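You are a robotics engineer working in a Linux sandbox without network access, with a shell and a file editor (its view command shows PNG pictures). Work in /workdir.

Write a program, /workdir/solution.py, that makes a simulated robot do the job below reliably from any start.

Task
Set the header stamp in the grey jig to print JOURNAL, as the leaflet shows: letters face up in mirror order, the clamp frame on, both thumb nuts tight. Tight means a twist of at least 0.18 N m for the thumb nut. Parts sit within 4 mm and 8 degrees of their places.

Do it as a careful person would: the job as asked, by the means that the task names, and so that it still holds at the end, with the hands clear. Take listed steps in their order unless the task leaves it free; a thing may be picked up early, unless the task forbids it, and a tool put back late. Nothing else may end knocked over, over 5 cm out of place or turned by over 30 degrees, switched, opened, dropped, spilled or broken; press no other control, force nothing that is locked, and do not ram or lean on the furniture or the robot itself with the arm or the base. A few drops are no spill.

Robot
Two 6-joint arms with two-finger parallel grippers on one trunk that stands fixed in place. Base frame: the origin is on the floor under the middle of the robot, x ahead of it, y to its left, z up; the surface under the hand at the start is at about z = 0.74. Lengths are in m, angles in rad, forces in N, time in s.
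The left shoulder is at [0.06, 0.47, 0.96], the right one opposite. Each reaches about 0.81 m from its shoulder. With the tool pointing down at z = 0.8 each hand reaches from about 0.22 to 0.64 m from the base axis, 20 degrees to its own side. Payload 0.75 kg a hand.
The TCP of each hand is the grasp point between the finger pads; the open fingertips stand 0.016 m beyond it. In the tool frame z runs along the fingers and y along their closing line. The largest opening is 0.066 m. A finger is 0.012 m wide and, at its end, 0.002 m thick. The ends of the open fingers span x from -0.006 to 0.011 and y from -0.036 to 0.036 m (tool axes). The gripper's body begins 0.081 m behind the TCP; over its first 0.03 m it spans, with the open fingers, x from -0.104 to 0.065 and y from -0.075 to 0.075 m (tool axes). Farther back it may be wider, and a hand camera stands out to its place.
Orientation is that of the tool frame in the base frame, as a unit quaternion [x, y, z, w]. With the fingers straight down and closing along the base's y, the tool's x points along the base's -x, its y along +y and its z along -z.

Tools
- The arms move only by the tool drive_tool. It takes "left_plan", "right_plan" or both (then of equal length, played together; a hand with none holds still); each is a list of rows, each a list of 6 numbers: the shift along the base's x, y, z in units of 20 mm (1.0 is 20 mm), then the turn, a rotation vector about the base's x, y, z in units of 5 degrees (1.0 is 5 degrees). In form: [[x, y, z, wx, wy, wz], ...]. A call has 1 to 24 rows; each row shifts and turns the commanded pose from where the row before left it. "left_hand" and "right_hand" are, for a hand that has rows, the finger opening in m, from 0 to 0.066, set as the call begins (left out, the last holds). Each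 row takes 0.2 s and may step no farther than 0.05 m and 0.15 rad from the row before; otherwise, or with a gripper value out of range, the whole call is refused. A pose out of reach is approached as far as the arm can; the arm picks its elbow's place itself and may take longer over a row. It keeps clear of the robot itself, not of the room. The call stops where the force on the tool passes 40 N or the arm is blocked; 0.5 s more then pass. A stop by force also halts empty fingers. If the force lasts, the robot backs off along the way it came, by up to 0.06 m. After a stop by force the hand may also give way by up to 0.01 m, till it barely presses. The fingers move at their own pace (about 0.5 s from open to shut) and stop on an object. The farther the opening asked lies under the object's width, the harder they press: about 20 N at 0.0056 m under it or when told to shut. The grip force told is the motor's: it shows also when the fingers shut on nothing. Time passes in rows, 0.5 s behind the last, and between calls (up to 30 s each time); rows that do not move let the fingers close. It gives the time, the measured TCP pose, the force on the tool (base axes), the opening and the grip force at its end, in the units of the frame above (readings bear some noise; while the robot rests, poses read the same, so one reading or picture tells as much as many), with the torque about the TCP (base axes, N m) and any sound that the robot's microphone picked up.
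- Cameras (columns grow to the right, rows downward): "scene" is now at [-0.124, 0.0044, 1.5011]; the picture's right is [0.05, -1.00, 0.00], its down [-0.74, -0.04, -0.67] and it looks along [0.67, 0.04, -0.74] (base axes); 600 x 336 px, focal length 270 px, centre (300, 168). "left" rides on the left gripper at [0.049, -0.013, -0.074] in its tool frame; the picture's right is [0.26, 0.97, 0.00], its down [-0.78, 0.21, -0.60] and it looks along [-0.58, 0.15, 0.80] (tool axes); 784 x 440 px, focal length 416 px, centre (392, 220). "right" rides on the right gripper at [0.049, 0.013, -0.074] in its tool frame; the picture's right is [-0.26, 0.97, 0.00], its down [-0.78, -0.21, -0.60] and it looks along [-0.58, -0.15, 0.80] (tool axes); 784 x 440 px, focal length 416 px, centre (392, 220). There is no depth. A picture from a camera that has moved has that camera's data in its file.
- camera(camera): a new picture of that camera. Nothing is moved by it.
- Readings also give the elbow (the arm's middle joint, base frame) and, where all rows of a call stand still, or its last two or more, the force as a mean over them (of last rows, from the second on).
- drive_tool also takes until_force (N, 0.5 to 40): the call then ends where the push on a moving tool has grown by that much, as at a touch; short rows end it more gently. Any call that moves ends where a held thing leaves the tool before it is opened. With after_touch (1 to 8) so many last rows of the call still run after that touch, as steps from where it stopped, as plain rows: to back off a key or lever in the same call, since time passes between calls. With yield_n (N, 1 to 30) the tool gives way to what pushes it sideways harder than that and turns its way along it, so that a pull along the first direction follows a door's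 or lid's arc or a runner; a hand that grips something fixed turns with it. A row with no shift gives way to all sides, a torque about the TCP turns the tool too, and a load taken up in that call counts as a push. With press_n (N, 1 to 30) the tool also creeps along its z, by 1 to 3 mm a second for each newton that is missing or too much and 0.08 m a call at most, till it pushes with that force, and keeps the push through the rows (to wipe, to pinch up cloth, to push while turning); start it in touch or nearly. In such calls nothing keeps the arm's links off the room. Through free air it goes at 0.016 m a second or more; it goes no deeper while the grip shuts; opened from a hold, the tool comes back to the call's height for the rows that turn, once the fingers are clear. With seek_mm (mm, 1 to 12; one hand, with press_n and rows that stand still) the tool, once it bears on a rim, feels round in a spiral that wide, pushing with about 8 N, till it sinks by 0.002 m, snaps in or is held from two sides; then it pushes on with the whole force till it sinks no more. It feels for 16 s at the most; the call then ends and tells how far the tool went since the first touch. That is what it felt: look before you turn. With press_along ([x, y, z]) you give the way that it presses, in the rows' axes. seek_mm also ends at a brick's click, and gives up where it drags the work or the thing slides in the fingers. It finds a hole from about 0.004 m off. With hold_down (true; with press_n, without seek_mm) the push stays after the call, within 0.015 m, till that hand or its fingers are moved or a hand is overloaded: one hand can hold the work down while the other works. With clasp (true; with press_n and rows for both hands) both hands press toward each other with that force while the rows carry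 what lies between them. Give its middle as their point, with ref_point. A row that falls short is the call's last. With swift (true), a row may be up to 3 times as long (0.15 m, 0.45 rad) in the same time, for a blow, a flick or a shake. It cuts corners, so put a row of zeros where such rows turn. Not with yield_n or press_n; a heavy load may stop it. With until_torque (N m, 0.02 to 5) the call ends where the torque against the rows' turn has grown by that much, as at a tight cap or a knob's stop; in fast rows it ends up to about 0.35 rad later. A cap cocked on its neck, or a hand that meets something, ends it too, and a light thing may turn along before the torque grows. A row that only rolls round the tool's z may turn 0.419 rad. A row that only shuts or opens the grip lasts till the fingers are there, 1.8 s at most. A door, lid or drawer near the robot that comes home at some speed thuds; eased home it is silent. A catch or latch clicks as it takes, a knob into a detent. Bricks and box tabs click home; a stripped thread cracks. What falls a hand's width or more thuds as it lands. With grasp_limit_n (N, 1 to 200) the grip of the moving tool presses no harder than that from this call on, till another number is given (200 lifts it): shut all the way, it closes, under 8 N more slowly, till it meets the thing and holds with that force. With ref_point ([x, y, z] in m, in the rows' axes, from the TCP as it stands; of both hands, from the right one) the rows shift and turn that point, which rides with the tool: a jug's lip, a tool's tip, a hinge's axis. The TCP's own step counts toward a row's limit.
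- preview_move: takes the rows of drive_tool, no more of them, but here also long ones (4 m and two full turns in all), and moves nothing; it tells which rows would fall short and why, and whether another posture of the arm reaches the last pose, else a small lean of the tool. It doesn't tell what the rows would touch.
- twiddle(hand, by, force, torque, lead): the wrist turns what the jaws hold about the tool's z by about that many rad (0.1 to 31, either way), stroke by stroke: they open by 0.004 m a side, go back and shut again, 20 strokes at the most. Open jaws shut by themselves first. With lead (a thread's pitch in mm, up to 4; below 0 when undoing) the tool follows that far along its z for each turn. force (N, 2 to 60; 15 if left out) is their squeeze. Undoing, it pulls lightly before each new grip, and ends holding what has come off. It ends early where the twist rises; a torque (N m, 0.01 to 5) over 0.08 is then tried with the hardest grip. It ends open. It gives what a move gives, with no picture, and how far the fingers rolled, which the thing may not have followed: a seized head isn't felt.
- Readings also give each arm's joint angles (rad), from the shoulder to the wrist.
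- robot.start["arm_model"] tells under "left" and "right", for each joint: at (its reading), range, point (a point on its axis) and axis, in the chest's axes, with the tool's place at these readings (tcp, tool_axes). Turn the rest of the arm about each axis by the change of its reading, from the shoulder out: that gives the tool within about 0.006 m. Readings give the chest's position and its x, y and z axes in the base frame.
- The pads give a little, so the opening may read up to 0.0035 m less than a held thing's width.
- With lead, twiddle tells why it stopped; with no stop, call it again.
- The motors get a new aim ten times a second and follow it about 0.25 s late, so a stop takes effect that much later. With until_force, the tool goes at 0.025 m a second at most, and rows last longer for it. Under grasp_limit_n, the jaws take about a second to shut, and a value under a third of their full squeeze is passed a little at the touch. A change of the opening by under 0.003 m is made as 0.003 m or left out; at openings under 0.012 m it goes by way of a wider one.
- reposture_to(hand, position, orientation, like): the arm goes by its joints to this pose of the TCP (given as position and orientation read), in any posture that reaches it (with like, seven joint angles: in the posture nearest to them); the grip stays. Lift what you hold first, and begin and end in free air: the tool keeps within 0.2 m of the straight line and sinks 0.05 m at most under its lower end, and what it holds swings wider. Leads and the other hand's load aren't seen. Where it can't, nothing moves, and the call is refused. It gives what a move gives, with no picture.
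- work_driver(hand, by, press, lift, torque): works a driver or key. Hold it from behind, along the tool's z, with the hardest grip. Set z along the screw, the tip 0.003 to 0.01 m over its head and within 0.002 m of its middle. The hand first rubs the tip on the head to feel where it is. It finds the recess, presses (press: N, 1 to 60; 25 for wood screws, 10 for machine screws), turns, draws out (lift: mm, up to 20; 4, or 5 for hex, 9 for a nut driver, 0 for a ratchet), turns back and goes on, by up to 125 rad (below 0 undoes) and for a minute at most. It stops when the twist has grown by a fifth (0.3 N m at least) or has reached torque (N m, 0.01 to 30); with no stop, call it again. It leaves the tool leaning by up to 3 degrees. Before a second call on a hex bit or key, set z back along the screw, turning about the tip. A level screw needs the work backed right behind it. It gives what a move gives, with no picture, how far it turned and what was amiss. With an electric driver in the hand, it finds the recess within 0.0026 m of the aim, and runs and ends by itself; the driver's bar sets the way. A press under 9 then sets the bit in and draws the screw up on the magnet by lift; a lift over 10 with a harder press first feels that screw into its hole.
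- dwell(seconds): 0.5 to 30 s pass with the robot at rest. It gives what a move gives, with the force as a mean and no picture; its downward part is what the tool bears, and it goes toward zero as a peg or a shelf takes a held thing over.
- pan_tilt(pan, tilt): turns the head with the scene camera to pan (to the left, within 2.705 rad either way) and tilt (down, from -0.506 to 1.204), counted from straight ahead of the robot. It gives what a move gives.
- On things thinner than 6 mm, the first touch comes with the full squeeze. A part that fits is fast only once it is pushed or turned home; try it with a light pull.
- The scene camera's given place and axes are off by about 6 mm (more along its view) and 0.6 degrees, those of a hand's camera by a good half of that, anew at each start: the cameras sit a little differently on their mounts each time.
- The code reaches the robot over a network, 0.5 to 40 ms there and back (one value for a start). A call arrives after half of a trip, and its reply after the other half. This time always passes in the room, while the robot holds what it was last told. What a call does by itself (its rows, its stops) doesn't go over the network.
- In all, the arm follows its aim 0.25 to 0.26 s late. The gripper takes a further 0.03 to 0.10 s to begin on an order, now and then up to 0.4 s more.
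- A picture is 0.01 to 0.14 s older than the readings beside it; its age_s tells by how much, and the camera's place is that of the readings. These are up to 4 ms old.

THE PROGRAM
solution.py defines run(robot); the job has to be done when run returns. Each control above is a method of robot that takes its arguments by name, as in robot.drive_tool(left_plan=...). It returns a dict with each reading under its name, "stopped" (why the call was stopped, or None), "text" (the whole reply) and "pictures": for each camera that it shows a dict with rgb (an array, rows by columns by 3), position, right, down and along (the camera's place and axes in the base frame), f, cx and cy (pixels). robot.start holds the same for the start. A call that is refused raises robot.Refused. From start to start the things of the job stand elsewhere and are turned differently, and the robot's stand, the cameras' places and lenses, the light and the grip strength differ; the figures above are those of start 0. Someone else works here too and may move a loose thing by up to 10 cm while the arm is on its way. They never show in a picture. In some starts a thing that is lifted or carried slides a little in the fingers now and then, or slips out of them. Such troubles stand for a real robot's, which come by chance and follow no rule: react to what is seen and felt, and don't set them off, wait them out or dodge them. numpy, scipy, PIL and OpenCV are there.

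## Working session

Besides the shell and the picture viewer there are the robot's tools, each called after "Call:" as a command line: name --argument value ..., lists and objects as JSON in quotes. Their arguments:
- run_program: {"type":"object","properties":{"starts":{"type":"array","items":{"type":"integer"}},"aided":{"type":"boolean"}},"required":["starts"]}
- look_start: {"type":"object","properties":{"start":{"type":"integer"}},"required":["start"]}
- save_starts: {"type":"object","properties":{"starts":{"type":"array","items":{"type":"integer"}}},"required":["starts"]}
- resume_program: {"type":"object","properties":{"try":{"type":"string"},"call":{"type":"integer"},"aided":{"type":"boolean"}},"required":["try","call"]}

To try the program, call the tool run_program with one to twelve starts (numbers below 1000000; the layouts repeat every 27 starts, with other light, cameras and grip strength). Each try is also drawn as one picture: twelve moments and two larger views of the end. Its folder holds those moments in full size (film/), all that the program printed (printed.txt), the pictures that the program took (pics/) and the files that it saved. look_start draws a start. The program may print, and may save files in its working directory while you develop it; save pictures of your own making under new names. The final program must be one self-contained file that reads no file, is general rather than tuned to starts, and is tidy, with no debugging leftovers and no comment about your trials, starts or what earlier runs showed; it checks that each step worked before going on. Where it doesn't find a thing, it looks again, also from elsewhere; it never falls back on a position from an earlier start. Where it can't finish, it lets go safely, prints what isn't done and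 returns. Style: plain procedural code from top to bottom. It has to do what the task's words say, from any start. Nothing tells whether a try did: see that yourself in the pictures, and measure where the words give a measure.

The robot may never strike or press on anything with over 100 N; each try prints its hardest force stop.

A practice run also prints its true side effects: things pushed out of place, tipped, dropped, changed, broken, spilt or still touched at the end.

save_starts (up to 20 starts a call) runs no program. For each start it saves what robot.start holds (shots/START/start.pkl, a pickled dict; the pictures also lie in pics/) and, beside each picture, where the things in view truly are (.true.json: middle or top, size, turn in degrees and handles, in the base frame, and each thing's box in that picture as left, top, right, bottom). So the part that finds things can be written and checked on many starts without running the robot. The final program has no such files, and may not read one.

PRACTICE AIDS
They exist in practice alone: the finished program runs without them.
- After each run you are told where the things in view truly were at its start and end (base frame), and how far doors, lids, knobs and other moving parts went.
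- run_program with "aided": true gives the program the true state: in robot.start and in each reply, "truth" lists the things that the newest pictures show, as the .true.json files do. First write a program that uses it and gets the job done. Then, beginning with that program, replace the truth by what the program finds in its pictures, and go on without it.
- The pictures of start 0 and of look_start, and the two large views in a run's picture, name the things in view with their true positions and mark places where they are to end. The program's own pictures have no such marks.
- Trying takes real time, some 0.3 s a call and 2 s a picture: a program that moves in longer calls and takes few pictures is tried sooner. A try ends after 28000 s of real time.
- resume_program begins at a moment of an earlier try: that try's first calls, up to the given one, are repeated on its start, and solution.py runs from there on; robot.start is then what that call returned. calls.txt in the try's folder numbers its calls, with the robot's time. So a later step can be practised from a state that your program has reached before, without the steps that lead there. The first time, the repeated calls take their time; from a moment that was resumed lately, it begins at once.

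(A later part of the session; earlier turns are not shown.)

```bash
cd /workdir && cat src/g_job.py dev/hooks.py dev/load.py dev/vis.py
```

```text
# ---------------------------------------------------------------- the job

RESTING = np.diag(np.r_[2, 2, 1.5, 0.015, 0.015, 0.05] ** 2)
IN_HAND = np.diag(np.r_[2, 0.6, 2, 0.03, 0.1, 0.03] ** 2)


def lose(part):
    part.last, part.pose, part.done = part.pose if part.pose is not None else part.last, None, False


def pick(world, part):
    """Looks at a part from above its grip, takes it and checks the hold. Gives the arm that holds it, or None."""
    for _ in range(3):
        plan, before = plan_pick(world, part), part.pose
        if not np.isfinite(plan.cost):
            return None
        arm, tool = plan.arm, part.pose @ inv(plan.grip)
        make_way(world, arm)
        travel(world, arm, moved(tool, max(40, CLEAR - 6 - lowest(arm, tool)) * tool[:3, 2] / tool[2, 2]), WIDE)
        view = look(world, arm)
        if not refind(world, view, part, RESTING):
            lose(part)
        notice(world, view)
        if part.pose is None:
            return None
        if part.shape is NUT:
            part.pose = pose(part.pose[:3, 3], before[:3, :3])
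        change = between(before, part.pose)
        if norm(change[:3]) + 60 * norm(change[3:]) < 9:
            break
    else:
        return None
    if not line_up(world, arm, plan.grip, part.pose, np.outer((11, 6, 2.5, 0), Z), 1.2, gap=plan.width + OPENING):
        return None
    set_fingers(world, arm, 0)
    if abs(arm.gap - plan.width + 1.5) > 3.5:
        set_fingers(world, arm, plan.width + OPENING)
        return None
    arm.load, arm.grip, arm.width = part, inv(tool_of(arm)) @ part.pose, plan.width
    lose(part)
    return arm


def holding(arm):
    return arm.gap > arm.width - 6


def measure_grip(world, arm, view):
    """Measures how the part sits in the fingers. False where the view doesn't show it there."""
    tool, axes = tool_of(arm), np.kron(np.eye(2), tool_of(arm)[:3, :3])
    for wide in (False, True):
        fit = locate(view, arm.load.shape, tool @ arm.grip, axes @ IN_HAND @ axes.T * (4 if wide else 1), (), None, wide)
        if fit.count >= 30 and fit.score > 0.55:
            arm.grip = inv(tool) @ fit.pose
            return True
    return False


def letter_place(world, letter, packed=False):
    """A letter's y in the pocket: against its neighbour as that stands, or with the whole row packed to the right end."""
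    k = WORD.index(letter)
    end = -POCKET_END + sum(WIDTH[other] for other in WORD[:k])
    if k and not packed:
        end = max(end, (inv(world.stamp.pose) @ world.parts[WORD[k - 1]].pose)[1, 3] + WIDTH[WORD[k - 1]] / 2)
    return end + WIDTH[letter] / 2


def goal_of(world, part):
    if part.name in WORD:
        return world.stamp.pose @ pose((0, letter_place(world, part.name), FLOOR))
    if part.shape is FRAME:
        return world.stamp.pose @ pose(RIM * Z)
    return world.stamp.pose @ pose((0, part.side * STUD_Y, STUD_TOP))


def way_in(world, part):
    """Offsets from a part's goal: those at which it is lined up, those by which it goes in, and how well it must meet."""
    if part.name in WORD:
        room = POCKET_END - letter_place(world, part.name) - WIDTH[part.name] / 2
        push = max(-1.2, letter_place(world, part.name, True) - letter_place(world, part.name)) - 0.3
        gate, end = {WORD[0]: (1.3, -0.3), WORD[-1]: (room / 2, room / 2)}.get(part.name, (0.5, push))
        above = [(2.5, 44), (2.5, 40), (2.5, 36), (gate / 2 + 1, 26), (gate, 17), (gate, 13), (gate, 10)]
        return np.array([(0, *p) for p in above]), np.array([(0, gate, 5.5), (0, end, 2), (0, end, 0), (0, end, -0.8)]), 0.9
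    if part.shape is FRAME:
        return np.outer((38, 34, 31, 28.5, 26.5), Z), np.outer((22, 17, 10, 4, 0.5, -0.5), Z), 0.7
    return np.outer((12, 8.5, 6, 3.5, 1.5), Z), np.outer((-1, -3), Z), 0.6


def place(world, arm):
    """Takes the held part to its goal, or to a free spot, and lets go there."""
    part = arm.load
    for _ in range(6):
        part.goal = goal_of(world, part)
        plan = plan_place(world, arm)
        if not np.isfinite(plan.cost):
            break
        above, into, tolerance = way_in(world, part) if plan.final else (np.outer((12, 7, 3.5), Z), np.outer((1, -0.5), Z), 3)
        hover = moved(plan.place, above[0] + 12 * Z) @ inv(arm.grip)
        travel(world, arm, hover)
        if not holding(arm):
            break
        before, stamp = arm.grip, world.stamp.pose
        if not measure_grip(world, arm, look(world, arm)):
            continue
        change = between(before, arm.grip)
        if norm(change[:3]) + 40 * norm(change[3:]) > 6:
            continue
        goal = world.stamp.pose @ inv(stamp) @ plan.place
        length = 60 if part.shape is FRAME else 0
        if line_up(world, arm, arm.grip, goal, above, tolerance, length) and sink(world, arm, arm.grip, goal, into):
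            part.pose = tool_of(arm) @ arm.grip
            if part.shape is NUT and plan.final:
                tighten(world, arm, part)
            arm.load = None
            set_fingers(world, arm, arm.width + OPENING)
            travel(world, arm, hover, WIDE)
            if not refind(world, look(world, arm), part, RESTING):
                lose(part)
            return
        if not holding(arm):
            break
    part.last, arm.load = tool_of(arm), None
    travel(world, arm, aloft(arm, tool_of(arm)), WIDE)


def tighten(world, arm, part):
    pass


def seated(world, part):
    miss = between(goal_of(world, part), part.pose)
    return abs(miss[0]) < 1.8 and abs(miss[1]) < 3 and abs(miss[2]) < 2 and norm(miss[3:5]) < 0.07


def fit_part(world, part):
    for _ in range(8):
        if part.pose is None and not (find_frame(world) if part.shape is FRAME else search(world, [part])):
            return False
        part.goal = goal_of(world, part)
        arm = pick(world, part)
        if arm is not None:
            place(world, arm)
            if part.pose is not None and seated(world, part):
                part.done = True
                return True
    return False


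def new_world(robot):
    world = Bag(robot=robot, parts=new_parts(), rests=[], bare=np.zeros(GROUND.shape[:2], bool))
    world.arms = [Bag(name=name, shoulder=np.array([60, 470 * side, 960.0]), errors=np.zeros(15), slack=PLAY * 0, load=None)
                  for name, side in SHOULDER_SIDE.items()]
    take_readings(world, robot.start)
    for arm in world.arms:
        arm.mount = inv(tool_of(arm)) @ camera_pose(robot.start["pictures"][arm.name])
    world.parts["first nut"].side, world.parts["second nut"].side = SIDES
    return world


def run(robot):
    world = new_world(robot)
    if find_stamp(world):
        find_frame(world)
        search(world, [part for part in world.parts.values() if part.shape is not FRAME], 6)
        for part in world.parts.values():
            if not fit_part(world, part):
                break
    for arm in world.arms:
        park(world, arm)


# ======== dev hooks
import pickle, time, traceback, base64
DEV = Bag(log=open('log.txt', 'w'), calls=0, t=0, truth=[], n=0, world=None, views=[], t0=time.time())
np.set_printoptions(precision=2, suppress=True, linewidth=200)
def say(*a): print(f'[{DEV.calls} {DEV.t:.0f}s]', *a, file=DEV.log, flush=True)
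def fmt(s): return ' '.join(f'{v:.1f}' for v in np.r_[s[:3], np.degrees(s[3:])])
def pp(T): return 'None' if T is None else fmt(between(np.eye(4), T))
class Proxy:
    def __init__(s, r): s.r = r; s.start = r.start; s.Refused = r.Refused
    def __getattr__(s, k):
        def f(**kw):
            r = getattr(s.r, k)(**kw); DEV.calls += 1; DEV.t = r.get('t', DEV.t); DEV.last = r
            if r.get('truth'): DEV.truth = r['truth']
            extra = [l for l in r['text'].split('\n') if not l.startswith(('t:', 'left_', 'right_', 'chest', 'head', 'left joints', 'right joints')) and l.strip()]
            if k != 'camera' and (extra or r['stopped']): say('   !', k, r['stopped'], ' | '.join(extra)[:420])
            return r
        return f
def true_miss(T, shape):
    name, z = ('thumb nut', 6.5) if shape is NUT else ('clamp frame', 4) if shape is FRAME else ('header stamp block', 0) if shape is STAMP else ('letter block', 16.5)
    c = carry(T, z * Z); L = [t for t in DEV.truth if t['name'] == name]
    if not L: return ''
    t = min(L, key=lambda t: norm(np.array(t['centre']) * 1000 - c))
    return f"| truth-est {np.round(np.array(t['centre']) * 1000 - c, 1)} yaw {(t['yaw'] + 90 - yaw_of(T) + 90) % 180 - 90:.1f} tilt {t.get('tilt')}"
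def snap(view, items, tag, sc=1):
    im = cv2.resize(np.ascontiguousarray(view.rgb[:, :, ::-1]).astype(np.uint8), None, fx=sc, fy=sc, interpolation=cv2.INTER_CUBIC)
    for k, (sh, T) in enumerate(items):
        P, _ = seen_edges(view, sh, T, [i for j, i in enumerate(items) if j != k])
        for u in (project(view, carry(T, P)) + .5) * sc - .5: cv2.circle(im, tuple(int(x) for x in np.round(u * 16)), 9, [(0, 255, 0), (255, 255, 0), (0, 255, 255)][k % 3], -1, cv2.LINE_AA, 4)
    cv2.putText(im, f'{DEV.calls} {tag}', (3, 14), 0, .5, (0, 255, 255), 1); cv2.imwrite(f'd{DEV.calls:03d}_{tag}.jpg', im)
def wrap(name, after=None, before=None):
    if name not in globals(): return
    f = globals()[name]
    def g(*a, **k):
        if before: before(*a, **k)
        r = f(*a, **k)
        if after: after(r, *a, **k)
        return r
    globals()[name] = g
def _loc(r, *a, **k): DEV.fit = r
wrap('locate', _loc); wrap('fit_edges', _loc)
def fs(): return f'score {DEV.fit.score:.2f} alike {getattr(DEV.fit, "alike", 0):.2f} n {DEV.fit.count}'
def _bs(w, arm, v): DEV.fit = None; DEV.sp = w.stamp.pose
def _ss(r, w, arm, v):
    if DEV.fit: say('  stamp', arm.name, r, fs(), 'seen-model', fmt(between(DEV.sp, DEV.fit.pose)), 'rest', fmt(between(w.stamp.pose, true_camera(arm, arm.q) @ w.sights[-1].pose)) if r else '')
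wrap('sight_stamp', _ss, _bs)
def _lk(v, w, arm): DEV.views.append(Bag(call=DEV.calls, rgb=v.rgb.astype(np.uint8), cam=v.cam, f=v.f, centre=v.centre, tool=tool_of(arm), gap=arm.gap, arm=arm.name, truth=DEV.truth))
wrap('look', _lk)
def _br(w, v, p, *a, **k): DEV.was = p.pose
def _rf(r, w, v, p, *a, **k):
    say('  refind', p.name, r, fs(), 'moved', fmt(between(DEV.was, DEV.fit.pose)), true_miss(DEV.fit.pose, p.shape)); snap(v, [(p.shape, DEV.fit.pose)] + standing(w, p), 'refind')
wrap('refind', _rf, _br)
def _bg(w, arm, v): DEV.was = tool_of(arm) @ arm.grip
def _mg(r, w, arm, v):
    say('  grip', r, fs(), 'moved', fmt(between(DEV.was, DEV.fit.pose)), f'gap {arm.gap:.1f}', true_miss(DEV.fit.pose, arm.load.shape)); snap(v, [(arm.load.shape, DEV.fit.pose)] + standing(w), 'grip')
wrap('measure_grip', _mg, _bg)
def _bn(w, v): DEV.known = {n: p.pose for n, p in w.parts.items()}
def _nt(r, w, v):
    for n, p in w.parts.items():
        if p.pose is not DEV.known[n]: say('  noticed', n, pp(p.pose), true_miss(p.pose, p.shape) if p.pose is not None else '')
wrap('notice', _nt, _bn)
def _pl(r, w, x): say(' plan', x.name, 'NONE' if not np.isfinite(r.cost) else f'{r.arm.name} cost {r.cost:.1f} final {r.final} w {r.width} tool in part {np.round(inv(r.grip)[:3, 3], 1)} z {np.round(inv(r.grip)[:3, 2], 2)} x {np.round(inv(r.grip)[:3, 0], 1)} to {pp(r.place)}')
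wrap('plan_pick', _pl); wrap('plan_place', _pl)
wrap('steer', lambda r, w, arm, grip, goal: say('      steer', fmt(miss_of(arm, grip, goal)), f'out {miss_of(arm, grip, goal)[:3] @ outward(arm):.1f} z {goal[2, 3] - TABLE:.1f}'), lambda w, arm, grip, goal: None)
wrap('line_up', lambda r, w, arm, grip, goal, o, *a, **k: say('   line_up', r, fmt(miss_of(arm, grip, moved(goal, o[-1])))))
wrap('sink', None, lambda w, arm, grip, goal, o: say('      from ', fmt(miss_of(arm, grip, moved(goal, o[0])))))
wrap('travel', lambda r, w, arm, T, *a, **k: say('    travel', arm.name, r, np.round(T[:3, 3]), 'miss', fmt(between(tool_of(arm), T)), f'gap {arm.gap:.1f}'))
wrap('set_fingers', lambda r, w, arm, g: say('   fingers', g, f'-> {arm.gap:.1f} force', DEV.last[arm.name + '_grasp_force']))
wrap('seated', lambda r, w, p: say(' SEATED', p.name, r, fmt(between(goal_of(w, p), p.pose)), 'in stamp', pp(inv(w.stamp.pose) @ p.pose)))
wrap('scan', lambda r, v, sh, *a: say(' scan', [pp(T) for T in r]))
wrap('find_stamp', lambda r, w: say('STAMP', r, pp(w.stamp.pose), [a.errors * np.r_[[1e3] * 6, [1] * 6, [1e3] * 3] for a in w.arms]))
def _state(w):
    return dict(stamp=w.stamp, sights=w.sights, arms=w.arms, doubt=w.doubt, bare=np.packbits(w.bare), rests=[T for _, T in w.rests],
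                parts={n: {k: v for k, v in vars(p).items() if k not in ('shape', 'tools', 'widths', 'efforts', 'turns', 'fuss')} for n, p in w.parts.items()})
def _fp(w, p):
    say('PART', p.name, f'real {time.time() - DEV.t0:.0f}s cpu {time.process_time():.0f}s'); DEV.world = w
    if all(a.load is None for a in w.arms): pickle.dump(_state(w), open(f'state_{DEV.calls}.pkl', 'wb'))
wrap('fit_part', lambda r, w, p: say('DONE', p.name, r), _fp)
def restore(robot, blob):
    s = pickle.loads(base64.b64decode(blob)); w = Bag(robot=robot, parts=new_parts(), stamp=s['stamp'], sights=s['sights'], arms=s['arms'], doubt=s['doubt'], rests=[(REST, T) for T in s['rests']])
    w.bare = np.unpackbits(s['bare'])[:GROUND[..., 0].size].reshape(GROUND.shape[:2]) > 0
    for n, d in s['parts'].items(): vars(w.parts[n]).update(d)
    return w
_run = run
def run(robot):
    try:
        if 'STATE' in globals():
            DEV.calls = CALL; w = restore(Proxy(robot), STATE)
            experiment(w)
        else: _run(Proxy(robot))
    except Exception:
        say(traceback.format_exc()); print(traceback.format_exc()[-600:])
    say('END', f'real {time.time() - DEV.t0:.0f}s cpu {time.process_time():.0f}s')
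    pickle.dump(DEV.views, open('views.pkl', 'wb'))
import glob as _g
for f in sorted(_g.glob('/workdir/src/*.py'))+['/workdir/dev/vis.py']: exec(compile(open(f).read(),f,'exec'))
import json,pickle,sys,time,glob
def loadpic(f):
    d=json.load(open(f[:-4]+'.json'));d['rgb']=cv2.imread(f)[:,:,::-1];return d
def camof(d): return pose(np.array(d['position'])*1000,Rotation.from_matrix(np.array([d['right'],d['down'],d['along']]).T).as_matrix())
def draw(view,items,sc=1,crop=None,others=()):
    im=cv2.resize(np.ascontiguousarray(view.rgb[:,:,::-1]).astype(np.uint8),None,fx=sc,fy=sc,interpolation=cv2.INTER_CUBIC)
    cs,_=cv2.findContours((~view.free).astype(np.uint8),cv2.RETR_LIST,cv2.CHAIN_APPROX_SIMPLE);cv2.polylines(im,[c*sc for c in cs],True,(255,0,255),1)
    for k,(sh,T) in enumerate(items):
        P,_=seen_edges(view,sh,T,[i for j,i in enumerate(items) if j!=k])
        for u in (project(view,carry(T,P))+.5)*sc-.5: cv2.circle(im,tuple(int(x) for x in np.round(u*16)),14,[(0,255,0),(255,255,0),(0,255,255)][k%3],-1,cv2.LINE_AA,4)
    if crop is not None: im=im[crop[1]*sc:crop[3]*sc,crop[0]*sc:crop[2]*sc]
    return im
def sheet(ims,cols,out):
    h=max(i.shape[0] for i in ims);w=max(i.shape[1] for i in ims);M=np.zeros((-(-len(ims)//cols)*h,cols*w,3),np.uint8)
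    for k,i in enumerate(ims): M[k//cols*h:k//cols*h+i.shape[0],k%cols*w:k%cols*w+i.shape[1]]=i
    cv2.imwrite(out,M)
np.set_printoptions(precision=2,suppress=True,linewidth=200)
def fmt(s): return np.round(np.r_[s[:3],np.degrees(s[3:])],2)
```

```bash
cd /workdir && ls runs runs/008_start6 | head -150 && cat runs/008_start6/log.txt | cut -c1-200 | sed -n 1,260p
```

```text
runs:
002_start1
004_start0
005_start25
006_start15
006_start17
007_start15
008_start6

runs/008_start6:
calls.txt
d047_refind.jpg
d123_refind.jpg
d136_grip.jpg
d156_grip.jpg
d161_grip.jpg
d174_grip.jpg
d195_refind.jpg
d201_refind.jpg
d217_grip.jpg
d225_refind.jpg
d227_refind.jpg
d238_grip.jpg
d246_refind.jpg
d248_refind.jpg
d268_grip.jpg
d274_grip.jpg
d288_refind.jpg
d290_refind.jpg
d302_grip.jpg
d310_refind.jpg
d316_refind.jpg
d328_grip.jpg
d342_refind.jpg
d348_refind.jpg
d356_grip.jpg
d364_refind.jpg
d371_refind.jpg
d382_grip.jpg
d409_grip.jpg
d415_grip.jpg
d426_grip.jpg
d439_grip.jpg
d446_grip.jpg
film
film.png
log.txt
pics
printed.txt
solution.py
state_118.pkl
state_195.pkl
state_288.pkl
state_342.pkl
views.pkl
[1 4s]     travel left True [300. 400. 980.] miss -1.6 0.4 -0.9 0.2 0.2 -0.1 gap 65.9
[4 16s]     travel right True [ 300. -400.  980.] miss 0.1 0.3 -2.2 -0.1 0.6 0.3 gap 65.9
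[6 17s]  scan ['455.0 7.0 740.0 0.0 0.0 0.0', '455.0 56.0 740.0 0.0 0.0 0.0', '570.0 -140.0 740.0 0.0 0.0 8.0']
[8 28s]     travel left True [363.  60. 964.] miss -0.6 -0.6 1.2 -0.3 -0.2 -0.1 gap 65.9
[9 28s]   stamp left True score 0.83 alike 0.00 n 626 seen-model 8.2 18.5 -3.9 0.9 0.8 -0.9 rest -0.0 0.0 -0.0 -0.0 0.0 -0.0
[10 32s]     travel left True [375.  36. 938.] miss -0.7 1.0 -1.5 0.3 0.1 0.5 gap 65.9
[11 32s]   stamp left True score 0.87 alike 0.00 n 453 seen-model 1.2 0.7 0.2 -0.0 -0.1 -0.1 rest -0.0 -0.0 0.1 -0.1 -0.0 -0.1
[12 36s]     travel left True [450.  97. 886.] miss 0.8 -0.7 1.0 0.1 0.0 -0.7 gap 65.9
[13 36s]   stamp left True score 0.82 alike 0.00 n 564 seen-model 0.1 -0.9 0.8 -0.3 0.4 0.1 rest -0.1 0.0 0.2 0.0 0.1 0.1
[15 47s]     travel left True [478.  80. 850.] miss -0.7 1.1 -0.7 0.1 0.0 0.2 gap 65.9
[16 47s]   stamp left True score 0.90 alike 0.00 n 322 seen-model -0.5 0.1 0.9 -0.3 -0.4 0.2 rest 0.2 -0.1 0.4 -0.1 -0.2 0.1
[18 57s]     travel left True [459.  94. 837.] miss 0.1 -0.6 -0.5 -0.0 0.4 0.0 gap 65.9
[19 57s]   stamp left True score 0.85 alike 0.00 n 545 seen-model 0.6 -0.2 -0.4 -0.1 -0.0 0.1 rest 0.2 -0.2 -0.3 -0.1 -0.0 0.1
[20 62s]     travel left True [415.  67. 844.] miss 0.9 0.7 -0.4 0.5 0.1 0.3 gap 65.9
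[21 62s]   stamp left True score 0.80 alike 0.00 n 407 seen-model 0.3 0.4 0.5 -0.2 -0.1 0.0 rest 0.1 0.2 0.2 -0.1 -0.1 0.1
[23 72s]     travel left True [300. 400. 980.] miss 0.4 -1.0 -0.7 -0.1 0.6 -0.1 gap 65.9
[26 84s]     travel right True [377. -35. 963.] miss -0.3 -1.3 -2.6 0.0 -0.4 -0.4 gap 65.9
[27 84s]   stamp right True score 0.85 alike 0.00 n 646 seen-model -4.7 -11.9 0.1 -2.7 0.0 4.3 rest -0.0 -0.0 0.0 -0.0 0.0 0.0
[28 87s]     travel right True [383.  -1. 939.] miss 0.0 0.1 1.4 0.2 -0.1 -0.2 gap 65.9
[29 87s]   stamp right True score 0.80 alike 0.00 n 489 seen-model -0.8 3.0 1.1 0.1 -0.5 0.1 rest -0.0 0.0 0.4 -0.0 -0.2 0.0
[30 92s]     travel right True [441. -56. 882.] miss -1.5 -0.3 -0.6 -0.2 0.0 0.4 gap 65.9
[31 92s]   stamp right True score 0.84 alike 0.00 n 538 seen-model -0.4 -0.2 0.6 0.2 0.1 0.1 rest -0.1 -0.1 0.3 -0.0 0.1 0.0
[33 103s]     travel right True [482. -41. 850.] miss -0.7 1.0 -0.2 -0.0 0.3 0.1 gap 65.9
[34 103s]   stamp right True score 0.86 alike 0.00 n 303 seen-model -0.7 -0.1 0.7 0.3 -0.1 -0.1 rest 0.0 0.1 0.3 0.1 -0.0 -0.0
[36 112s]     travel right True [463. -54. 837.] miss 1.1 -0.9 0.8 0.2 0.6 -0.1 gap 65.9
[37 112s]   stamp right True score 0.84 alike 0.00 n 527 seen-model 0.6 -0.7 -0.5 0.1 -0.1 -0.0 rest 0.1 -0.0 -0.2 0.1 -0.0 -0.0
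[38 117s]     travel right True [419. -28. 843.] miss 1.2 -1.1 -0.9 -0.2 -0.0 -0.2 gap 65.9
[39 117s]   stamp right True score 0.78 alike 0.00 n 377 seen-model 0.1 0.2 0.1 0.0 -0.0 -0.0 rest 0.0 0.1 0.1 0.0 0.0 -0.0
[39 117s] STAMP True 470.9 21.8 740.0 0.0 0.0 0.2 [array([  0.24,   2.87,  -5.45,   7.26, -22.53, -18.61,  -0.74,   0.22,  -0.34,   1.24,   0.17,  -1.76,  -0.01,   2.89,  -0.33]), array([ -6.98,   2.2
[42 129s]     travel right True [ 300. -400.  980.] miss -1.9 2.1 -0.5 0.1 0.7 0.2 gap 65.9
[44 130s]  scan ['540.0 31.8 748.0 0.0 0.0 1.0', '533.0 -18.2 748.0 0.0 0.0 1.0', '526.0 141.8 748.0 0.0 0.0 8.0']
[46 148s]     travel left True [445.  57. 900.] miss -1.0 1.8 -0.8 -0.2 -0.1 0.1 gap 65.9
[47 148s]   stamp left True score 0.83 alike 0.00 n 590 seen-model -0.2 -0.0 -0.0 0.1 -0.0 -0.0 rest -0.1 -0.0 -0.0 0.1 -0.0 -0.0
[47 148s]   refind frame True score 0.84 alike 0.79 n 301 moved 9.5 10.6 6.0 0.3 -0.1 0.0 | truth-est [-5.5 -2.3  0. ] yaw -0.0 tilt 0
[49 158s]     travel left True [300. 400. 980.] miss -1.5 -1.2 -2.5 0.5 0.5 -0.3 gap 65.9
[51 169s]     travel right True [ 412. -112.  950.] miss 0.4 -0.5 -1.5 -0.5 0.1 0.3 gap 65.9
[52 169s]   stamp right True score 0.74 alike 0.00 n 275 seen-model 0.4 -0.1 0.1 -0.1 0.0 -0.1 rest 0.0 -0.1 0.1 -0.1 0.0 -0.1
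[52 169s]   noticed O 473.9 -180.0 742.6 -0.1 -0.0 8.2 | truth-est [-7.9 -1.   0.9] yaw -1.2 tilt 0
[54 181s]     travel right True [ 300. -400.  980.] miss -0.2 0.4 -1.4 0.3 -0.1 0.1 gap 65.9
[56 190s]     travel left True [468. 258. 951.] miss 0.1 0.1 -0.5 0.0 0.1 -0.0 gap 65.9
[57 190s]   noticed J 452.3 275.2 742.8 0.0 0.0 -3.2 | truth-est [-5.3 -1.2  0.7] yaw -0.8 tilt 0
[57 190s]   noticed N 518.4 271.4 742.9 0.0 -0.1 -2.3 | truth-est [-5.4 -1.4  0.6] yaw -1.7 tilt 0
[57 190s]   noticed L 521.4 321.6 742.9 -0.0 -0.0 -2.9 | truth-est [-5.4 -1.6  0.6] yaw -1.1 tilt 0
[57 190s]   noticed first nut 653.3 188.2 740.1 -0.0 -0.1 -0.0 | truth-est [-5.3 -2.2 -0.6] yaw 87.0 tilt 0
[59 200s]     travel left True [280. 262. 951.] miss -1.7 -0.3 -0.6 0.1 0.3 -0.2 gap 65.9
[61 206s]     travel left True [300. 400. 980.] miss 1.0 -0.5 -0.4 0.1 -0.1 0.2 gap 65.9
[64 219s]     travel right True [299.  25. 950.] miss -0.1 -0.9 -6.1 -0.4 0.4 -0.5 gap 65.9
[65 219s]   stamp right True score 0.80 alike 0.00 n 306 seen-model 0.4 0.3 -0.2 0.0 -0.0 0.1 rest 0.2 0.1 -0.2 0.0 0.0 0.1
[67 230s]     travel right True [ 506. -370.  950.] miss -0.7 -0.8 6.0 -0.5 0.7 0.0 gap 65.9
[68 230s]   stamp right True score 0.85 alike 0.00 n 124 seen-model -0.6 0.1 -0.1 -0.0 -0.1 0.0 rest -0.1 0.0 -0.0 -0.0 -0.1 0.0
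[68 230s]   noticed R 479.1 -227.9 742.8 -0.0 -0.1 8.4 | truth-est [-7.1 -3.2  0.7] yaw -1.4 tilt 0
[70 239s]     travel right True [ 300. -400.  980.] miss -0.0 2.1 -1.9 -0.0 -0.2 0.2 gap 65.9
[72 250s]     travel left True [392.  76. 953.] miss -1.9 1.7 -1.4 -0.3 0.1 -0.1 gap 65.9
[73 250s]   stamp left True score 0.86 alike 0.00 n 435 seen-model -0.2 -0.3 0.1 -0.1 -0.0 -0.1 rest -0.1 -0.1 0.1 -0.0 -0.0 -0.1
[73 250s]   noticed second nut 654.1 262.9 740.4 -0.0 -0.0 0.0 | truth-est [-4.1 -1.9 -0.9] yaw 80.0 tilt 0
[75 262s]     travel left True [300. 400. 980.] miss 0.1 0.0 -1.1 0.3 0.2 0.0 gap 65.9
[76 267s]     travel right True [ 265. -301.  955.] miss -1.3 -1.6 -1.3 -0.4 0.4 -0.0 gap 65.9
[78 272s]     travel right True [ 300. -400.  980.] miss 0.2 1.2 0.3 -0.4 -0.1 0.2 gap 65.9
[80 281s]     travel left True [575. 307. 942.] miss -0.3 -0.3 -3.7 0.1 0.0 -0.0 gap 65.9
[83 291s]     travel left True [260.  61. 951.] miss -1.2 -0.3 2.7 0.4 -0.1 0.0 gap 65.9
[86 301s]     travel left True [300. 400. 980.] miss 1.3 1.1 -0.0 0.0 0.6 0.0 gap 65.9
[88 309s]     travel right True [ 575. -332.  928.] miss -0.7 -1.7 -0.9 -0.1 -0.1 -0.4 gap 65.9
[91 318s]     travel right True [ 300. -400.  980.] miss -0.7 1.0 -1.5 0.1 0.3 0.2 gap 65.9
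[92 319s]     travel left True [304. 362. 951.] miss -1.6 -0.3 -0.8 -0.1 0.2 0.2 gap 65.9
[93 319s]   noticed A 457.1 325.5 742.4 -0.1 -0.0 -4.2 | truth-est [-7.1 -1.5  1.1] yaw 0.2 tilt 0
[95 330s]     travel left True [570. 110. 893.] miss 1.4 0.7 1.5 -0.4 -0.3 -0.1 gap 65.9
[98 341s]     travel left True [300. 400. 980.] miss -1.6 -0.6 -2.1 0.2 0.7 0.0 gap 65.9
[100 347s]     travel right True [ 384. -268.  950.] miss -1.4 -1.6 -2.0 -0.0 0.5 -0.0 gap 65.9
[102 353s]     travel right True [ 265. -287.  952.] miss 0.3 -0.5 1.2 -0.5 -0.0 -0.3 gap 65.9
[104 357s]     travel right True [ 300. -400.  980.] miss 1.0 1.6 -0.9 0.1 0.1 0.6 gap 65.9
[106 366s]     travel left True [420. 206. 951.] miss 0.1 0.3 -0.9 0.1 0.0 -0.1 gap 65.9
[107 366s]   stamp left True score 0.84 alike 0.00 n 596 seen-model 0.5 -0.6 0.4 -0.0 0.0 0.0 rest 0.1 -0.3 0.1 0.0 0.0 0.0
[109 374s]     travel left True [266.  14. 960.] miss -0.6 -0.8 0.6 -0.2 0.0 0.0 gap 65.9
[110 374s]   stamp left True score 0.91 alike 0.00 n 162 seen-model -0.1 1.1 -0.0 0.0 -0.1 -0.0 rest -0.0 0.2 0.1 -0.0 -0.1 -0.1
[112 382s]     travel left True [565. 386. 926.] miss 1.2 1.0 -0.0 0.1 -0.2 0.1 gap 65.9
[115 390s]     travel left True [300. 400. 980.] miss -0.7 -0.3 -0.9 -0.0 -0.1 -0.1 gap 65.9
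[117 398s]     travel right True [ 277. -152.  959.] miss -1.6 -1.5 -2.8 0.0 0.5 0.1 gap 65.9
[118 398s]   stamp right True score 0.80 alike 0.00 n 142 seen-model 0.0 -0.9 0.1 -0.1 0.0 0.0 rest -0.1 -0.2 0.3 -0.0 0.0 0.1
[118 398s] PART J real 358s cpu 31s
[118 398s]  plan J left cost 3.8 final True w 20.0 tool in part [ 0.   4.8 35.3] z [-0.   -0.34 -0.94] x [-0.  -0.9  0.3] to 472.2 -28.7 770.0 0.0 0.0 0.2
[120 407s]     travel right True [ 300. -400.  980.] miss 0.7 0.7 -1.0 -0.0 -0.1 0.1 gap 65.9
[122 414s]     travel left True [454. 299. 831.] miss -1.8 0.3 -1.5 -0.1 0.3 -0.1 gap 65.9
[123 414s]   refind J True score 0.90 alike 0.89 n 95 moved 0.8 0.9 1.0 -0.1 -0.2 -0.2 | truth-est [-6.1 -2.1 -0.4] yaw -0.6 tilt 0
[124 416s]       from  1.8 1.8 -4.9 0.1 0.2 0.2
[125 416s]       steer 1.2 -2.4 0.3 0.3 -0.4 -0.5 out 1.9 z 9.9
[126 417s]       steer 3.2 -0.3 2.2 0.1 -0.5 -0.1 out 3.2 z 6.4
[127 418s]       steer -1.5 0.4 -0.5 0.1 -0.3 0.0 out -1.6 z 3.9
[128 419s]       from  -3.4 0.7 -8.2 -0.1 0.2 0.4
[129 420s]       steer -0.8 0.8 -0.4 0.2 0.4 -0.2 out -1.0 z 9.9
[130 421s]       steer 0.2 0.2 0.3 0.2 0.4 0.2 out 0.1 z 6.4
[131 422s]       steer 0.5 -0.9 0.9 0.1 0.2 0.1 out 0.7 z 3.9
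[131 422s]    line_up True 0.5 -0.9 0.9 0.1 0.2 0.1
[132 423s]    fingers 0 -> 18.9 force 29.9
[132 423s]  plan left left cost 3.0 final True w 20.0 tool in part [-0.8  6.3 33.9] z [ 0.   -0.34 -0.94] x [-0.  -0.9  0.3] to 472.2 -28.7 770.0 0.0 0.0 0.2
[135 435s]     travel left True [471. -20. 860.] miss 2.6 -0.4 1.7 0.0 -0.1 -0.3 gap 18.9
[136 435s]   stamp left True score 0.89 alike 0.00 n 252 seen-model -0.2 0.1 -0.1 0.0 -0.2 -0.0 rest -0.0 0.0 -0.0 0.0 -0.2 -0.0
[136 435s]   grip True score 0.63 alike 0.91 n 80 moved -0.2 0.1 0.4 0.1 -1.1 -0.2 gap 18.9 | truth-est [-7.1 -2.3  0.8] yaw -0.3 tilt 0
[137 437s]       from  -1.8 -1.1 -4.5 -0.3 0.1 -0.0
[138 437s]       steer -0.1 -0.4 2.8 -0.2 0.1 0.1 out 0.2 z 70.0
[139 438s]       steer 0.6 -0.3 0.2 -0.3 -0.0 0.1 out 0.7 z 66.0
[140 439s]       steer 1.2 -0.8 1.5 -0.5 -0.5 -0.1 out 1.5 z 56.0
[141 440s]       steer 0.7 -0.1 0.3 -0.6 -0.5 -0.1 out 0.6 z 47.0
[142 440s]       steer -0.5 0.4 0.1 -0.5 -0.4 0.2 out -0.6 z 43.0
[143 441s]       steer -2.4 1.1 -2.0 -0.2 -0.1 -0.1 out -2.4 z 40.0
[144 443s]       from  1.0 -0.3 -4.1 -0.1 -0.3 0.1
[145 444s]       steer 0.0 0.0 1.0 -0.1 -0.1 -0.2 out -0.0 z 70.0
[146 444s]       steer 0.5 0.3 -1.8 0.1 -0.2 -0.1 out 0.1 z 66.0
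[147 445s]       steer -0.2 0.1 0.7 0.0 -0.1 0.3 out -0.2 z 56.0
[148 446s]       steer -1.2 -0.0 -2.6 0.1 0.1 0.2 out -0.8 z 47.0
[149 446s]       steer 0.8 0.2 0.9 0.0 -0.0 0.1 out 0.4 z 43.0
[150 447s]       steer 1.4 0.2 1.9 0.1 -0.1 0.0 out 0.8 z 40.0
[151 449s]       from  -1.0 -1.7 -2.0 -0.2 -0.0 -0.4
[152 450s]       steer 0.4 -0.8 -0.1 -0.4 -0.2 -0.3 out 0.8 z 70.0
[153 450s]       steer 0.4 1.3 -0.6 -0.3 -0.0 -0.0 out -0.6 z 66.0
[154 451s]       steer -0.3 0.3 -3.6 -0.1 0.4 0.3 out -0.4 z 56.0
[154 451s]    line_up False -0.3 -0.1 -19.6 -0.1 0.4 0.3
[154 451s]  plan left left cost 3.4 final True w 20.0 tool in part [ 0.1  6.2 33.5] z [-0.02 -0.34 -0.94] x [ 0.  -0.9  0.3] to 472.1 -28.6 770.0 0.0 0.0 0.2
[155 454s]     travel left True [472. -20. 859.] miss 0.5 -0.9 7.1 -0.4 -0.6 0.2 gap 18.9
[156 454s]   stamp left True score 0.91 alike 0.00 n 238 seen-model 0.2 -0.1 -0.1 -0.1 -0.1 0.0 rest 0.1 -0.1 -0.1 -0.1 -0.1 0.0
[156 454s]   grip True score 0.69 alike 0.91 n 79 moved -0.3 -0.0 0.1 0.1 -0.4 -0.2 gap 18.9 | truth-est [-6.9 -1.9  0.5] yaw 0.2 tilt 2
[157 456s]       from  0.9 -0.8 -0.8 -0.1 0.1 -0.2
[158 456s]       steer 0.8 -0.7 -0.8 -0.1 0.1 -0.2 out 1.1 z 70.0
[159 457s]       steer -0.5 1.4 -6.1 0.4 0.4 0.3 out -1.3 z 66.0
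[159 457s]    line_up False -0.5 0.2 -32.1 0.4 0.4 0.3
[159 457s]  plan left left cost 3.6 final True w 20.0 tool in part [ 0.6  6.3 33.4] z [-0.02 -0.34 -0.94] x [ 0.  -0.9  0.3] to 472.1 -28.6 770.0 0.0 0.0 0.2
[160 459s]     travel left True [473. -20. 859.] miss -3.1 3.2 -16.6 0.9 0.7 -0.2 gap 18.9
[161 459s]   stamp left True score 0.92 alike 0.00 n 267 seen-model 0.2 0.1 0.1 -0.0 -0.2 0.0 rest 0.2 0.1 0.1 -0.0 -0.2 0.0
[161 459s]   grip True score 0.68 alike 0.91 n 78 moved 0.1 -0.0 -0.3 -0.2 0.1 -0.1 gap 18.9 | truth-est [-6.6 -2.4  1.1] yaw -0.3 tilt 1
[162 461s]       from  1.7 -2.8 9.1 -0.6 -0.4 0.0
[163 462s]       steer 1.8 -2.4 13.8 -0.9 -0.7 0.2 out 3.0 z 70.0
[164 463s]       steer 0.6 1.1 9.6 -0.7 -0.9 0.2 out -0.3 z 66.0
[165 463s]       steer -0.2 0.8 -0.1 -0.7 -0.8 0.1 out -0.7 z 56.0
[166 464s]       steer 0.3 -0.1 -2.0 -1.1 -1.1 -0.2 out 0.3 z 47.0
[167 465s]       steer -1.6 1.2 -1.8 -0.8 -0.7 -0.1 out -2.0 z 43.0
[168 466s]       steer -2.1 1.0 -0.7 -0.7 -0.5 -0.1 out -2.2 z 40.0
[169 467s]       from  1.1 -0.9 0.1 -0.2 -0.3 -0.1
[170 468s]       steer 1.1 -1.0 2.1 -0.3 -0.4 -0.1 out 1.5 z 70.0
[171 469s]       steer 0.1 0.2 0.2 -0.4 -0.4 0.0 out -0.0 z 66.0
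[172 469s]       steer -1.6 1.0 -4.5 0.0 0.0 0.3 out -1.9 z 56.0
[172 469s]    line_up False -1.6 0.7 -20.5 0.0 0.0 0.3
[172 469s]  plan left left cost 3.5 final True w 20.0 tool in part [ 0.4  6.3 33.7] z [-0.02 -0.34 -0.94] x [ 0.  -0.9  0.3] to 472.1 -28.6 770.0 0.0 0.0 0.2
[173 472s]     travel left True [472. -20. 860.] miss 1.2 1.1 1.8 0.0 -0.3 0.1 gap 18.9
[174 472s]   stamp left True score 0.92 alike 0.00 n 245 seen-model -0.1 -0.3 -0.2 -0.0 -0.1 0.1 rest -0.1 -0.3 -0.2 -0.0 -0.1 0.1
[174 472s]   grip True score 0.70 alike 0.90 n 78 moved -0.0 0.1 -0.0 0.1 -0.2 -0.0 gap 18.9 | truth-est [-6.6 -1.8  1.4] yaw -0.0 tilt 2
[175 474s]       from  -0.8 -1.5 -3.1 -0.1 -0.0 -0.4
[176 474s]       steer 0.3 -1.0 -0.7 -0.1 -0.1 0.0 out 0.9 z 70.0
[177 475s]       steer 1.0 -0.0 -0.6 -0.3 -0.3 0.1 out 0.7 z 66.0
[178 476s]       steer 0.1 0.2 0.1 -0.2 0.0 0.1 out -0.1 z 56.0
[179 477s]       steer -1.5 0.9 -3.1 -0.1 0.3 0.1 out -1.7 z 47.0
[180 477s]       steer -1.0 0.3 -0.3 0.0 0.4 0.1 out -0.9 z 43.0
[181 478s]       steer 0.3 1.6 -0.5 0.0 0.5 0.3 out -0.9 z 40.0
[182 480s]       from  1.4 -2.6 6.4 -0.5 -0.6 -0.6
[183 480s]       steer -0.3 0.0 3.0 -0.4 -0.5 -0.1 out -0.2 z 70.0
[184 481s]       steer -0.5 0.2 -1.4 -0.4 -0.4 -0.1 out -0.5 z 66.0
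[185 482s]       steer -0.6 0.1 -1.8 -0.3 -0.6 0.2 out -0.5 z 56.0
[186 483s]       steer -0.1 1.4 -0.5 -0.1 -0.5 0.1 out -1.1 z 47.0
[187 483s]       steer 0.2 1.0 -0.1 -0.2 -0.5 0.1 out -0.6 z 43.0
[188 484s]       steer 0.8 -0.0 2.0 -0.5 -0.8 -0.1 out 0.6 z 40.0
[188 484s]    line_up True 0.8 -0.0 2.0 -0.5 -0.8 -0.1
[188 484s]       from  0.8 -0.0 -2.5 -0.5 -0.8 -0.1
[189 485s]       steer 0.1 -0.9 -1.0 -0.5 -0.8 -0.1 out 0.7 z 35.5
[190 486s]       steer -0.6 -1.0 1.6 -0.6 -0.5 -0.1 out 0.3 z 32.0
[191 486s]       steer -0.6 -0.4 0.3 -0.4 -0.5 0.0 out -0.1 z 30.0
[192 487s]       steer -0.7 -0.2 -0.4 -0.3 -0.4 0.0 out -0.3 z 29.2
[193 488s]    fingers 35.0 -> 34.9 force 0.1
[194 491s]     travel left True [472. -20. 860.] miss 1.0 0.8 4.8 -0.3 -0.2 -0.1 gap 65.7
[195 491s]   stamp left True score 0.88 alike 0.00 n 513 seen-model -0.1 -0.3 -0.2 0.1 0.4 -0.1 rest -0.1 -0.3 -0.2 0.1 0.4 -0.1
[195 491s]   refind J True score 0.85 alike 0.90 n 98 moved -0.7 0.1 0.7 -0.2 -0.4 0.3 | truth-est [-7.1 -2.4 -0.8] yaw -0.4 tilt 0
[195 491s]  SEATED J True 0.0 0.1 0.3 0.2 0.0 0.2 in stamp 0.0 -50.8 30.3 0.2 0.0 0.2
[195 491s] DONE J True
[195 491s] PART O real 481s cpu 36s
[195 491s]  plan O right cost 3.1 final True w 20.0 tool in part [ 0.   0.2 35.6] z [-0.    0.26 -0.97] x [-0.   1.   0.3] to 472.0 -13.6 770.0 0.0 0.0 0.2
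[198 506s]     travel left True [300. 400. 980.] miss -0.2 2.2 -10.3 0.5 -0.3 0.2 gap 65.7
[200 515s]     travel right True [ 476. -194.  831.] miss 0.6 -0.7 -0.4 0.0 -0.1 -0.5 gap 65.9
[201 515s]   refind O True score 0.80 alike 0.86 n 122 moved 0.0 0.8 0.9 -0.5 -0.0 0.1 | truth-est [-7.9 -2.   0. ] yaw -1.3 tilt 0
[201 515s]   noticed U 539.5 -170.5 743.6 -0.1 -0.0 7.5 | truth-est [-7.5 -2.5 -0.1] yaw -0.5 tilt 0
[202 518s]       from  3.6 0.7 -3.4 0.3 -0.3 -0.3
[203 519s]       steer -2.6 2.7 0.3 0.0 -0.1 0.4 out -0.9 z 9.5
[204 520s]       steer -1.0 -3.6 -2.3 -0.1 0.3 -0.1 out -2.7 z 6.0
[205 520s]       steer -2.2 0.3 -1.1 -0.1 0.4 0.0 out -1.7 z 3.5
[206 522s]       from  1.4 -0.3 -5.4 -0.1 0.3 0.2
[207 522s]       steer 3.2 2.7 3.4 0.2 -0.5 -0.0 out 4.1 z 9.5
[208 523s]       steer -1.1 -0.3 0.4 0.2 -0.3 -0.3 out -1.1 z 6.0
[209 524s]       steer -1.3 -1.2 -1.2 0.2 -0.2 0.0 out -1.7 z 3.5
[210 526s]       from  -1.1 0.7 -7.0 -0.3 0.2 0.1
[211 526s]       steer 0.8 -0.9 -0.6 -0.3 0.3 -0.2 out 0.2 z 9.5
[212 527s]       steer -0.1 -0.4 0.3 -0.5 0.4 0.0 out -0.3 z 6.0
[213 528s]       steer 0.2 0.5 0.5 -0.5 0.4 0.1 out 0.4 z 3.5
[213 528s]    line_up True 0.2 0.5 0.5 -0.5 0.4 0.1
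[214 529s]    fingers 0 -> 18.9 force 29.7
[214 529s]  plan right right cost 10.4 final False w 20.0 tool in part [-1.5 -0.8 34. ] z [ 0.    0.26 -0.96] x [-0.   1.   0.3] to 365.0 -80.0 740.0 -0.0 -0.0 -150.0
[216 539s]     travel right True [366. -79. 798.] miss 1.9 -1.6 -0.4 -0.3 -0.3 -0.3 gap 18.9
[217 539s]   grip True score 0.62 alike 0.87 n 74 moved 0.3 0.2 1.2 -0.6 1.1 -0.4 gap 18.9 | truth-est [-6.7 -1.1 -1.1] yaw -0.9 tilt 0
[218 540s]       from  -0.9 2.9 -4.9 0.1 0.3 0.5
[219 541s]       steer 2.7 1.7 2.5 0.5 0.0 0.0 out 2.9 z 7.0
[220 542s]       steer -0.6 0.9 0.6 0.4 0.1 -0.0 out 0.4 z 3.5
[220 542s]    line_up True -0.6 0.9 0.6 0.4 0.1 -0.0
[220 542s]       from  -0.6 0.9 -1.9 0.4 0.1 -0.0
[221 542s]       steer -1.5 -0.5 -0.3 0.4 0.1 -0.0 out -1.2 z 1.0
[222 543s]       steer -1.5 -0.7 -1.9 0.2 0.2 0.1 out -1.3 z -0.5
[223 544s]    fingers 35.0 -> 34.9 force 0.1
[224 546s]     travel right True [366. -79. 798.] miss -1.1 -1.0 -2.4 -0.3 -0.1 -0.0 gap 65.9
[225 546s]   refind O True score 0.80 alike 0.92 n 121 moved 0.9 0.3 -0.8 0.5 0.2 0.3 | truth-est [-7.4 -1.9 -0.1] yaw -0.3 tilt 0
[225 546s]  SEATED O False -104.7 -65.4 -29.4 -0.0 0.3 -149.9 in stamp -104.9 -100.9 0.6 -0.0 0.3 -149.9
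[225 546s]  plan O right cost 3.1 final True w 20.0 tool in part [ 0.   0.2 35.6] z [-0.    0.26 -0.97] x [-0.   1.   0.3] to 472.0 -13.6 770.0 0.0 0.0 0.2
[226 549s]     travel right True [360. -67. 831.] miss 1.2 0.1 1.7 0.1 0.1 -0.2 gap 65.9
[227 549s]   stamp right True score 0.79 alike 0.00 n 169 seen-model 0.5 -0.3 0.4 0.2 -0.1 0.0 rest 0.3 -0.0 0.2 0.2 -0.1 0.0
[227 549s]   refind O True score 0.85 alike 0.91 n 127 moved -0.1 0.8 -0.1 0.5 -0.0 -0.1 | truth-est [-7.3 -2.5  0.1] yaw -0.2 tilt 0
[228 551s]       from  -4.4 0.7 -7.1 0.1 0.1 0.5
[229 552s]       steer 2.6 -1.5 0.5 0.0 0.2 -0.4 out 0.1 z 6.4
[230 552s]       steer -0.3 0.8 -0.0 -0.1 0.3 -0.0 out 0.6 z 2.9
[231 553s]       steer 0.6 1.9 1.1 0.2 0.1 0.3 out 2.0 z 0.4
[232 554s]       from  1.6 0.8 -4.7 0.3 -0.2 -0.1
[233 555s]       steer 1.5 1.7 1.6 0.5 -0.3 -0.2 out 2.2 z 6.4
[234 556s]       steer -0.8 -0.5 -0.6 0.3 -0.1 0.3 out -0.8 z 2.9
[235 557s]       steer -0.8 -1.1 -1.6 0.1 -0.1 0.0 out -1.4 z 0.4
[235 557s]    line_up True -0.8 -1.1 -1.6 0.1 -0.1 0.0
[236 558s]    fingers 0 -> 18.9 force 30.0
[236 558s]  plan right right cost 10.4 final False w 20.0 tool in part [-1.7 -0.9 37.1] z [ 0.    0.26 -0.97] x [0.  1.  0.3] to 365.0 -80.0 740.0 -0.0 -0.0 -150.0
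[237 561s]     travel right True [366. -78. 801.] miss 0.4 -1.6 -1.5 -0.2 0.1 -0.1 gap 18.9
[238 561s]   grip True score 0.58 alike 0.86 n 82 moved 0.4 0.2 0.8 -0.8 1.1 0.0 gap 18.9 | truth-est [-6.4 -1.1 -0.8] yaw -0.1 tilt 1
[239 562s]       from  -0.7 -0.4 -4.4 -0.1 0.0 0.1
[240 563s]       steer -0.0 0.7 -0.3 -0.3 -0.0 0.1 out 0.6 z 7.0
[241 564s]       steer 0.8 0.5 -0.8 -0.3 -0.0 0.1 out 0.8 z 3.5
[241 564s]    line_up True 0.8 0.5 -0.8 -0.3 -0.0 0.1
[241 564s]       from  0.8 0.5 -3.3 -0.3 -0.0 0.1
[242 565s]       steer 0.6 0.4 -0.5 -0.2 0.1 -0.1 out 0.7 z 1.0
[243 565s]       steer -0.2 0.3 -1.3 -0.2 0.1 -0.2 out 0.2 z -0.5
[244 566s]    fingers 35.0 -> 34.9 force 0.0
[245 569s]     travel right True [366. -78. 801.] miss -1.7 0.7 0.7 0.2 -0.1 0.1 gap 65.7
[246 569s]   refind O True score 0.75 alike 0.93 n 121 moved 0.7 1.0 -0.1 0.3 0.1 -0.2 | truth-est [-6.9 -2.6 -0.2] yaw -0.0 tilt 0
[246 569s]  SEATED O False -106.2 -65.6 -29.3 0.1 0.5 -150.2 in stamp -106.5 -101.1 0.7 0.2 0.5 -150.2
[246 569s]  plan O right cost 3.1 final True w 20.0 tool in part [ 0.   0.2 35.6] z [-0.    0.26 -0.97] x [-0.   1.   0.3] to 472.2 -13.6 770.0 0.0 0.0 0.2
[247 572s]     travel right True [359. -67. 831.] miss 1.7 -2.6 -1.5 -0.3 0.2 -0.5 gap 65.7
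[248 572s]   stamp right True score 0.81 alike 0.00 n 175 seen-model 0.4 0.0 0.1 0.1 -0.0 0.1 rest 0.3 0.1 0.1 0.1 -0.0 0.1
[248 572s]   refind O True score 0.86 alike 0.91 n 86 moved 0.2 -0.0 -0.1 0.2 -0.2 -0.0 | truth-est [-7.  -2.6 -0. ] yaw -0.0 tilt 0
[249 573s]       from  -2.3 3.5 -4.8 0.3 -0.1 0.8
[250 574s]       steer 2.1 -2.0 -0.2 0.0 0.1 -0.3 out -0.6 z 6.5
[251 575s]       steer -1.4 1.3 0.3 0.1 -0.2 0.0 out 0.4 z 3.0
[252 575s]       steer 1.7 -1.0 -0.2 0.1 -0.0 0.0 out 0.1 z 0.5
[253 577s]       from  -0.3 2.4 -3.1 0.4 -0.2 0.0
[254 578s]       steer 1.6 1.5 0.9 0.5 -0.3 -0.2 out 2.1 z 6.5
[255 578s]       steer -0.5 -1.7 0.4 0.1 -0.2 0.1 out -1.7 z 3.0
[256 579s]       steer -1.4 -1.7 -1.8 0.1 -0.2 0.3 out -2.1 z 0.5
[257 581s]       from  -0.3 -1.2 -7.0 -0.4 0.3 -0.4
[258 581s]       steer 0.4 0.5 0.2 -0.4 0.3 0.0 out 0.7 z 6.5
[259 582s]       steer 0.7 1.2 1.4 -0.3 0.3 -0.0 out 1.4 z 3.0
[260 583s]       steer 1.3 2.1 2.0 0.1 -0.0 0.0 out 2.5 z 0.5
[261 584s]       from  -1.9 -1.3 -8.9 -0.5 0.5 0.1
[262 585s]       steer 1.4 -0.5 1.5 -0.1 0.2 0.1 out 0.3 z 6.5
[263 586s]       steer 0.3 0.9 0.5 0.1 0.1 0.1 out 1.0 z 3.0
[264 586s]       steer 0.4 1.8 0.8 0.2 0.0 0.1 out 1.7 z 0.5
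[264 586s]    line_up True 0.4 1.8 0.8 0.2 0.0 0.1
[265 587s]    fingers 0 -> 18.9 force 30.1
[265 587s]  plan right right cost 2.3 final True w 20.0 tool in part [ 1.   1.5 34.7] z [ 0.    0.26 -0.97] x [0.  1.  0.3] to 472.2 -13.6 770.0 0.0 0.0 0.2
[267 598s]     travel right True [473. -10. 861.] miss -1.2 -0.3 -2.0 0.0 -0.1 -0.3 gap 18.9
[268 598s]   grip True score 0.66 alike 0.87 n 54 moved 0.3 -0.5 -0.0 -0.2 1.5 0.1 gap 18.9 | truth-est [-7.1 -2.7 -0.4] yaw 0.4 tilt 0
[269 599s]       from  2.0 -0.2 0.1 0.2 -0.6 -0.0
[270 600s]       steer -0.1 0.9 0.6 0.2 -0.5 -0.0 out 0.5 z 70.0
[271 601s]       steer 0.3 1.0 0.7 0.5 -0.8 -0.1 out 0.9 z 66.0
```

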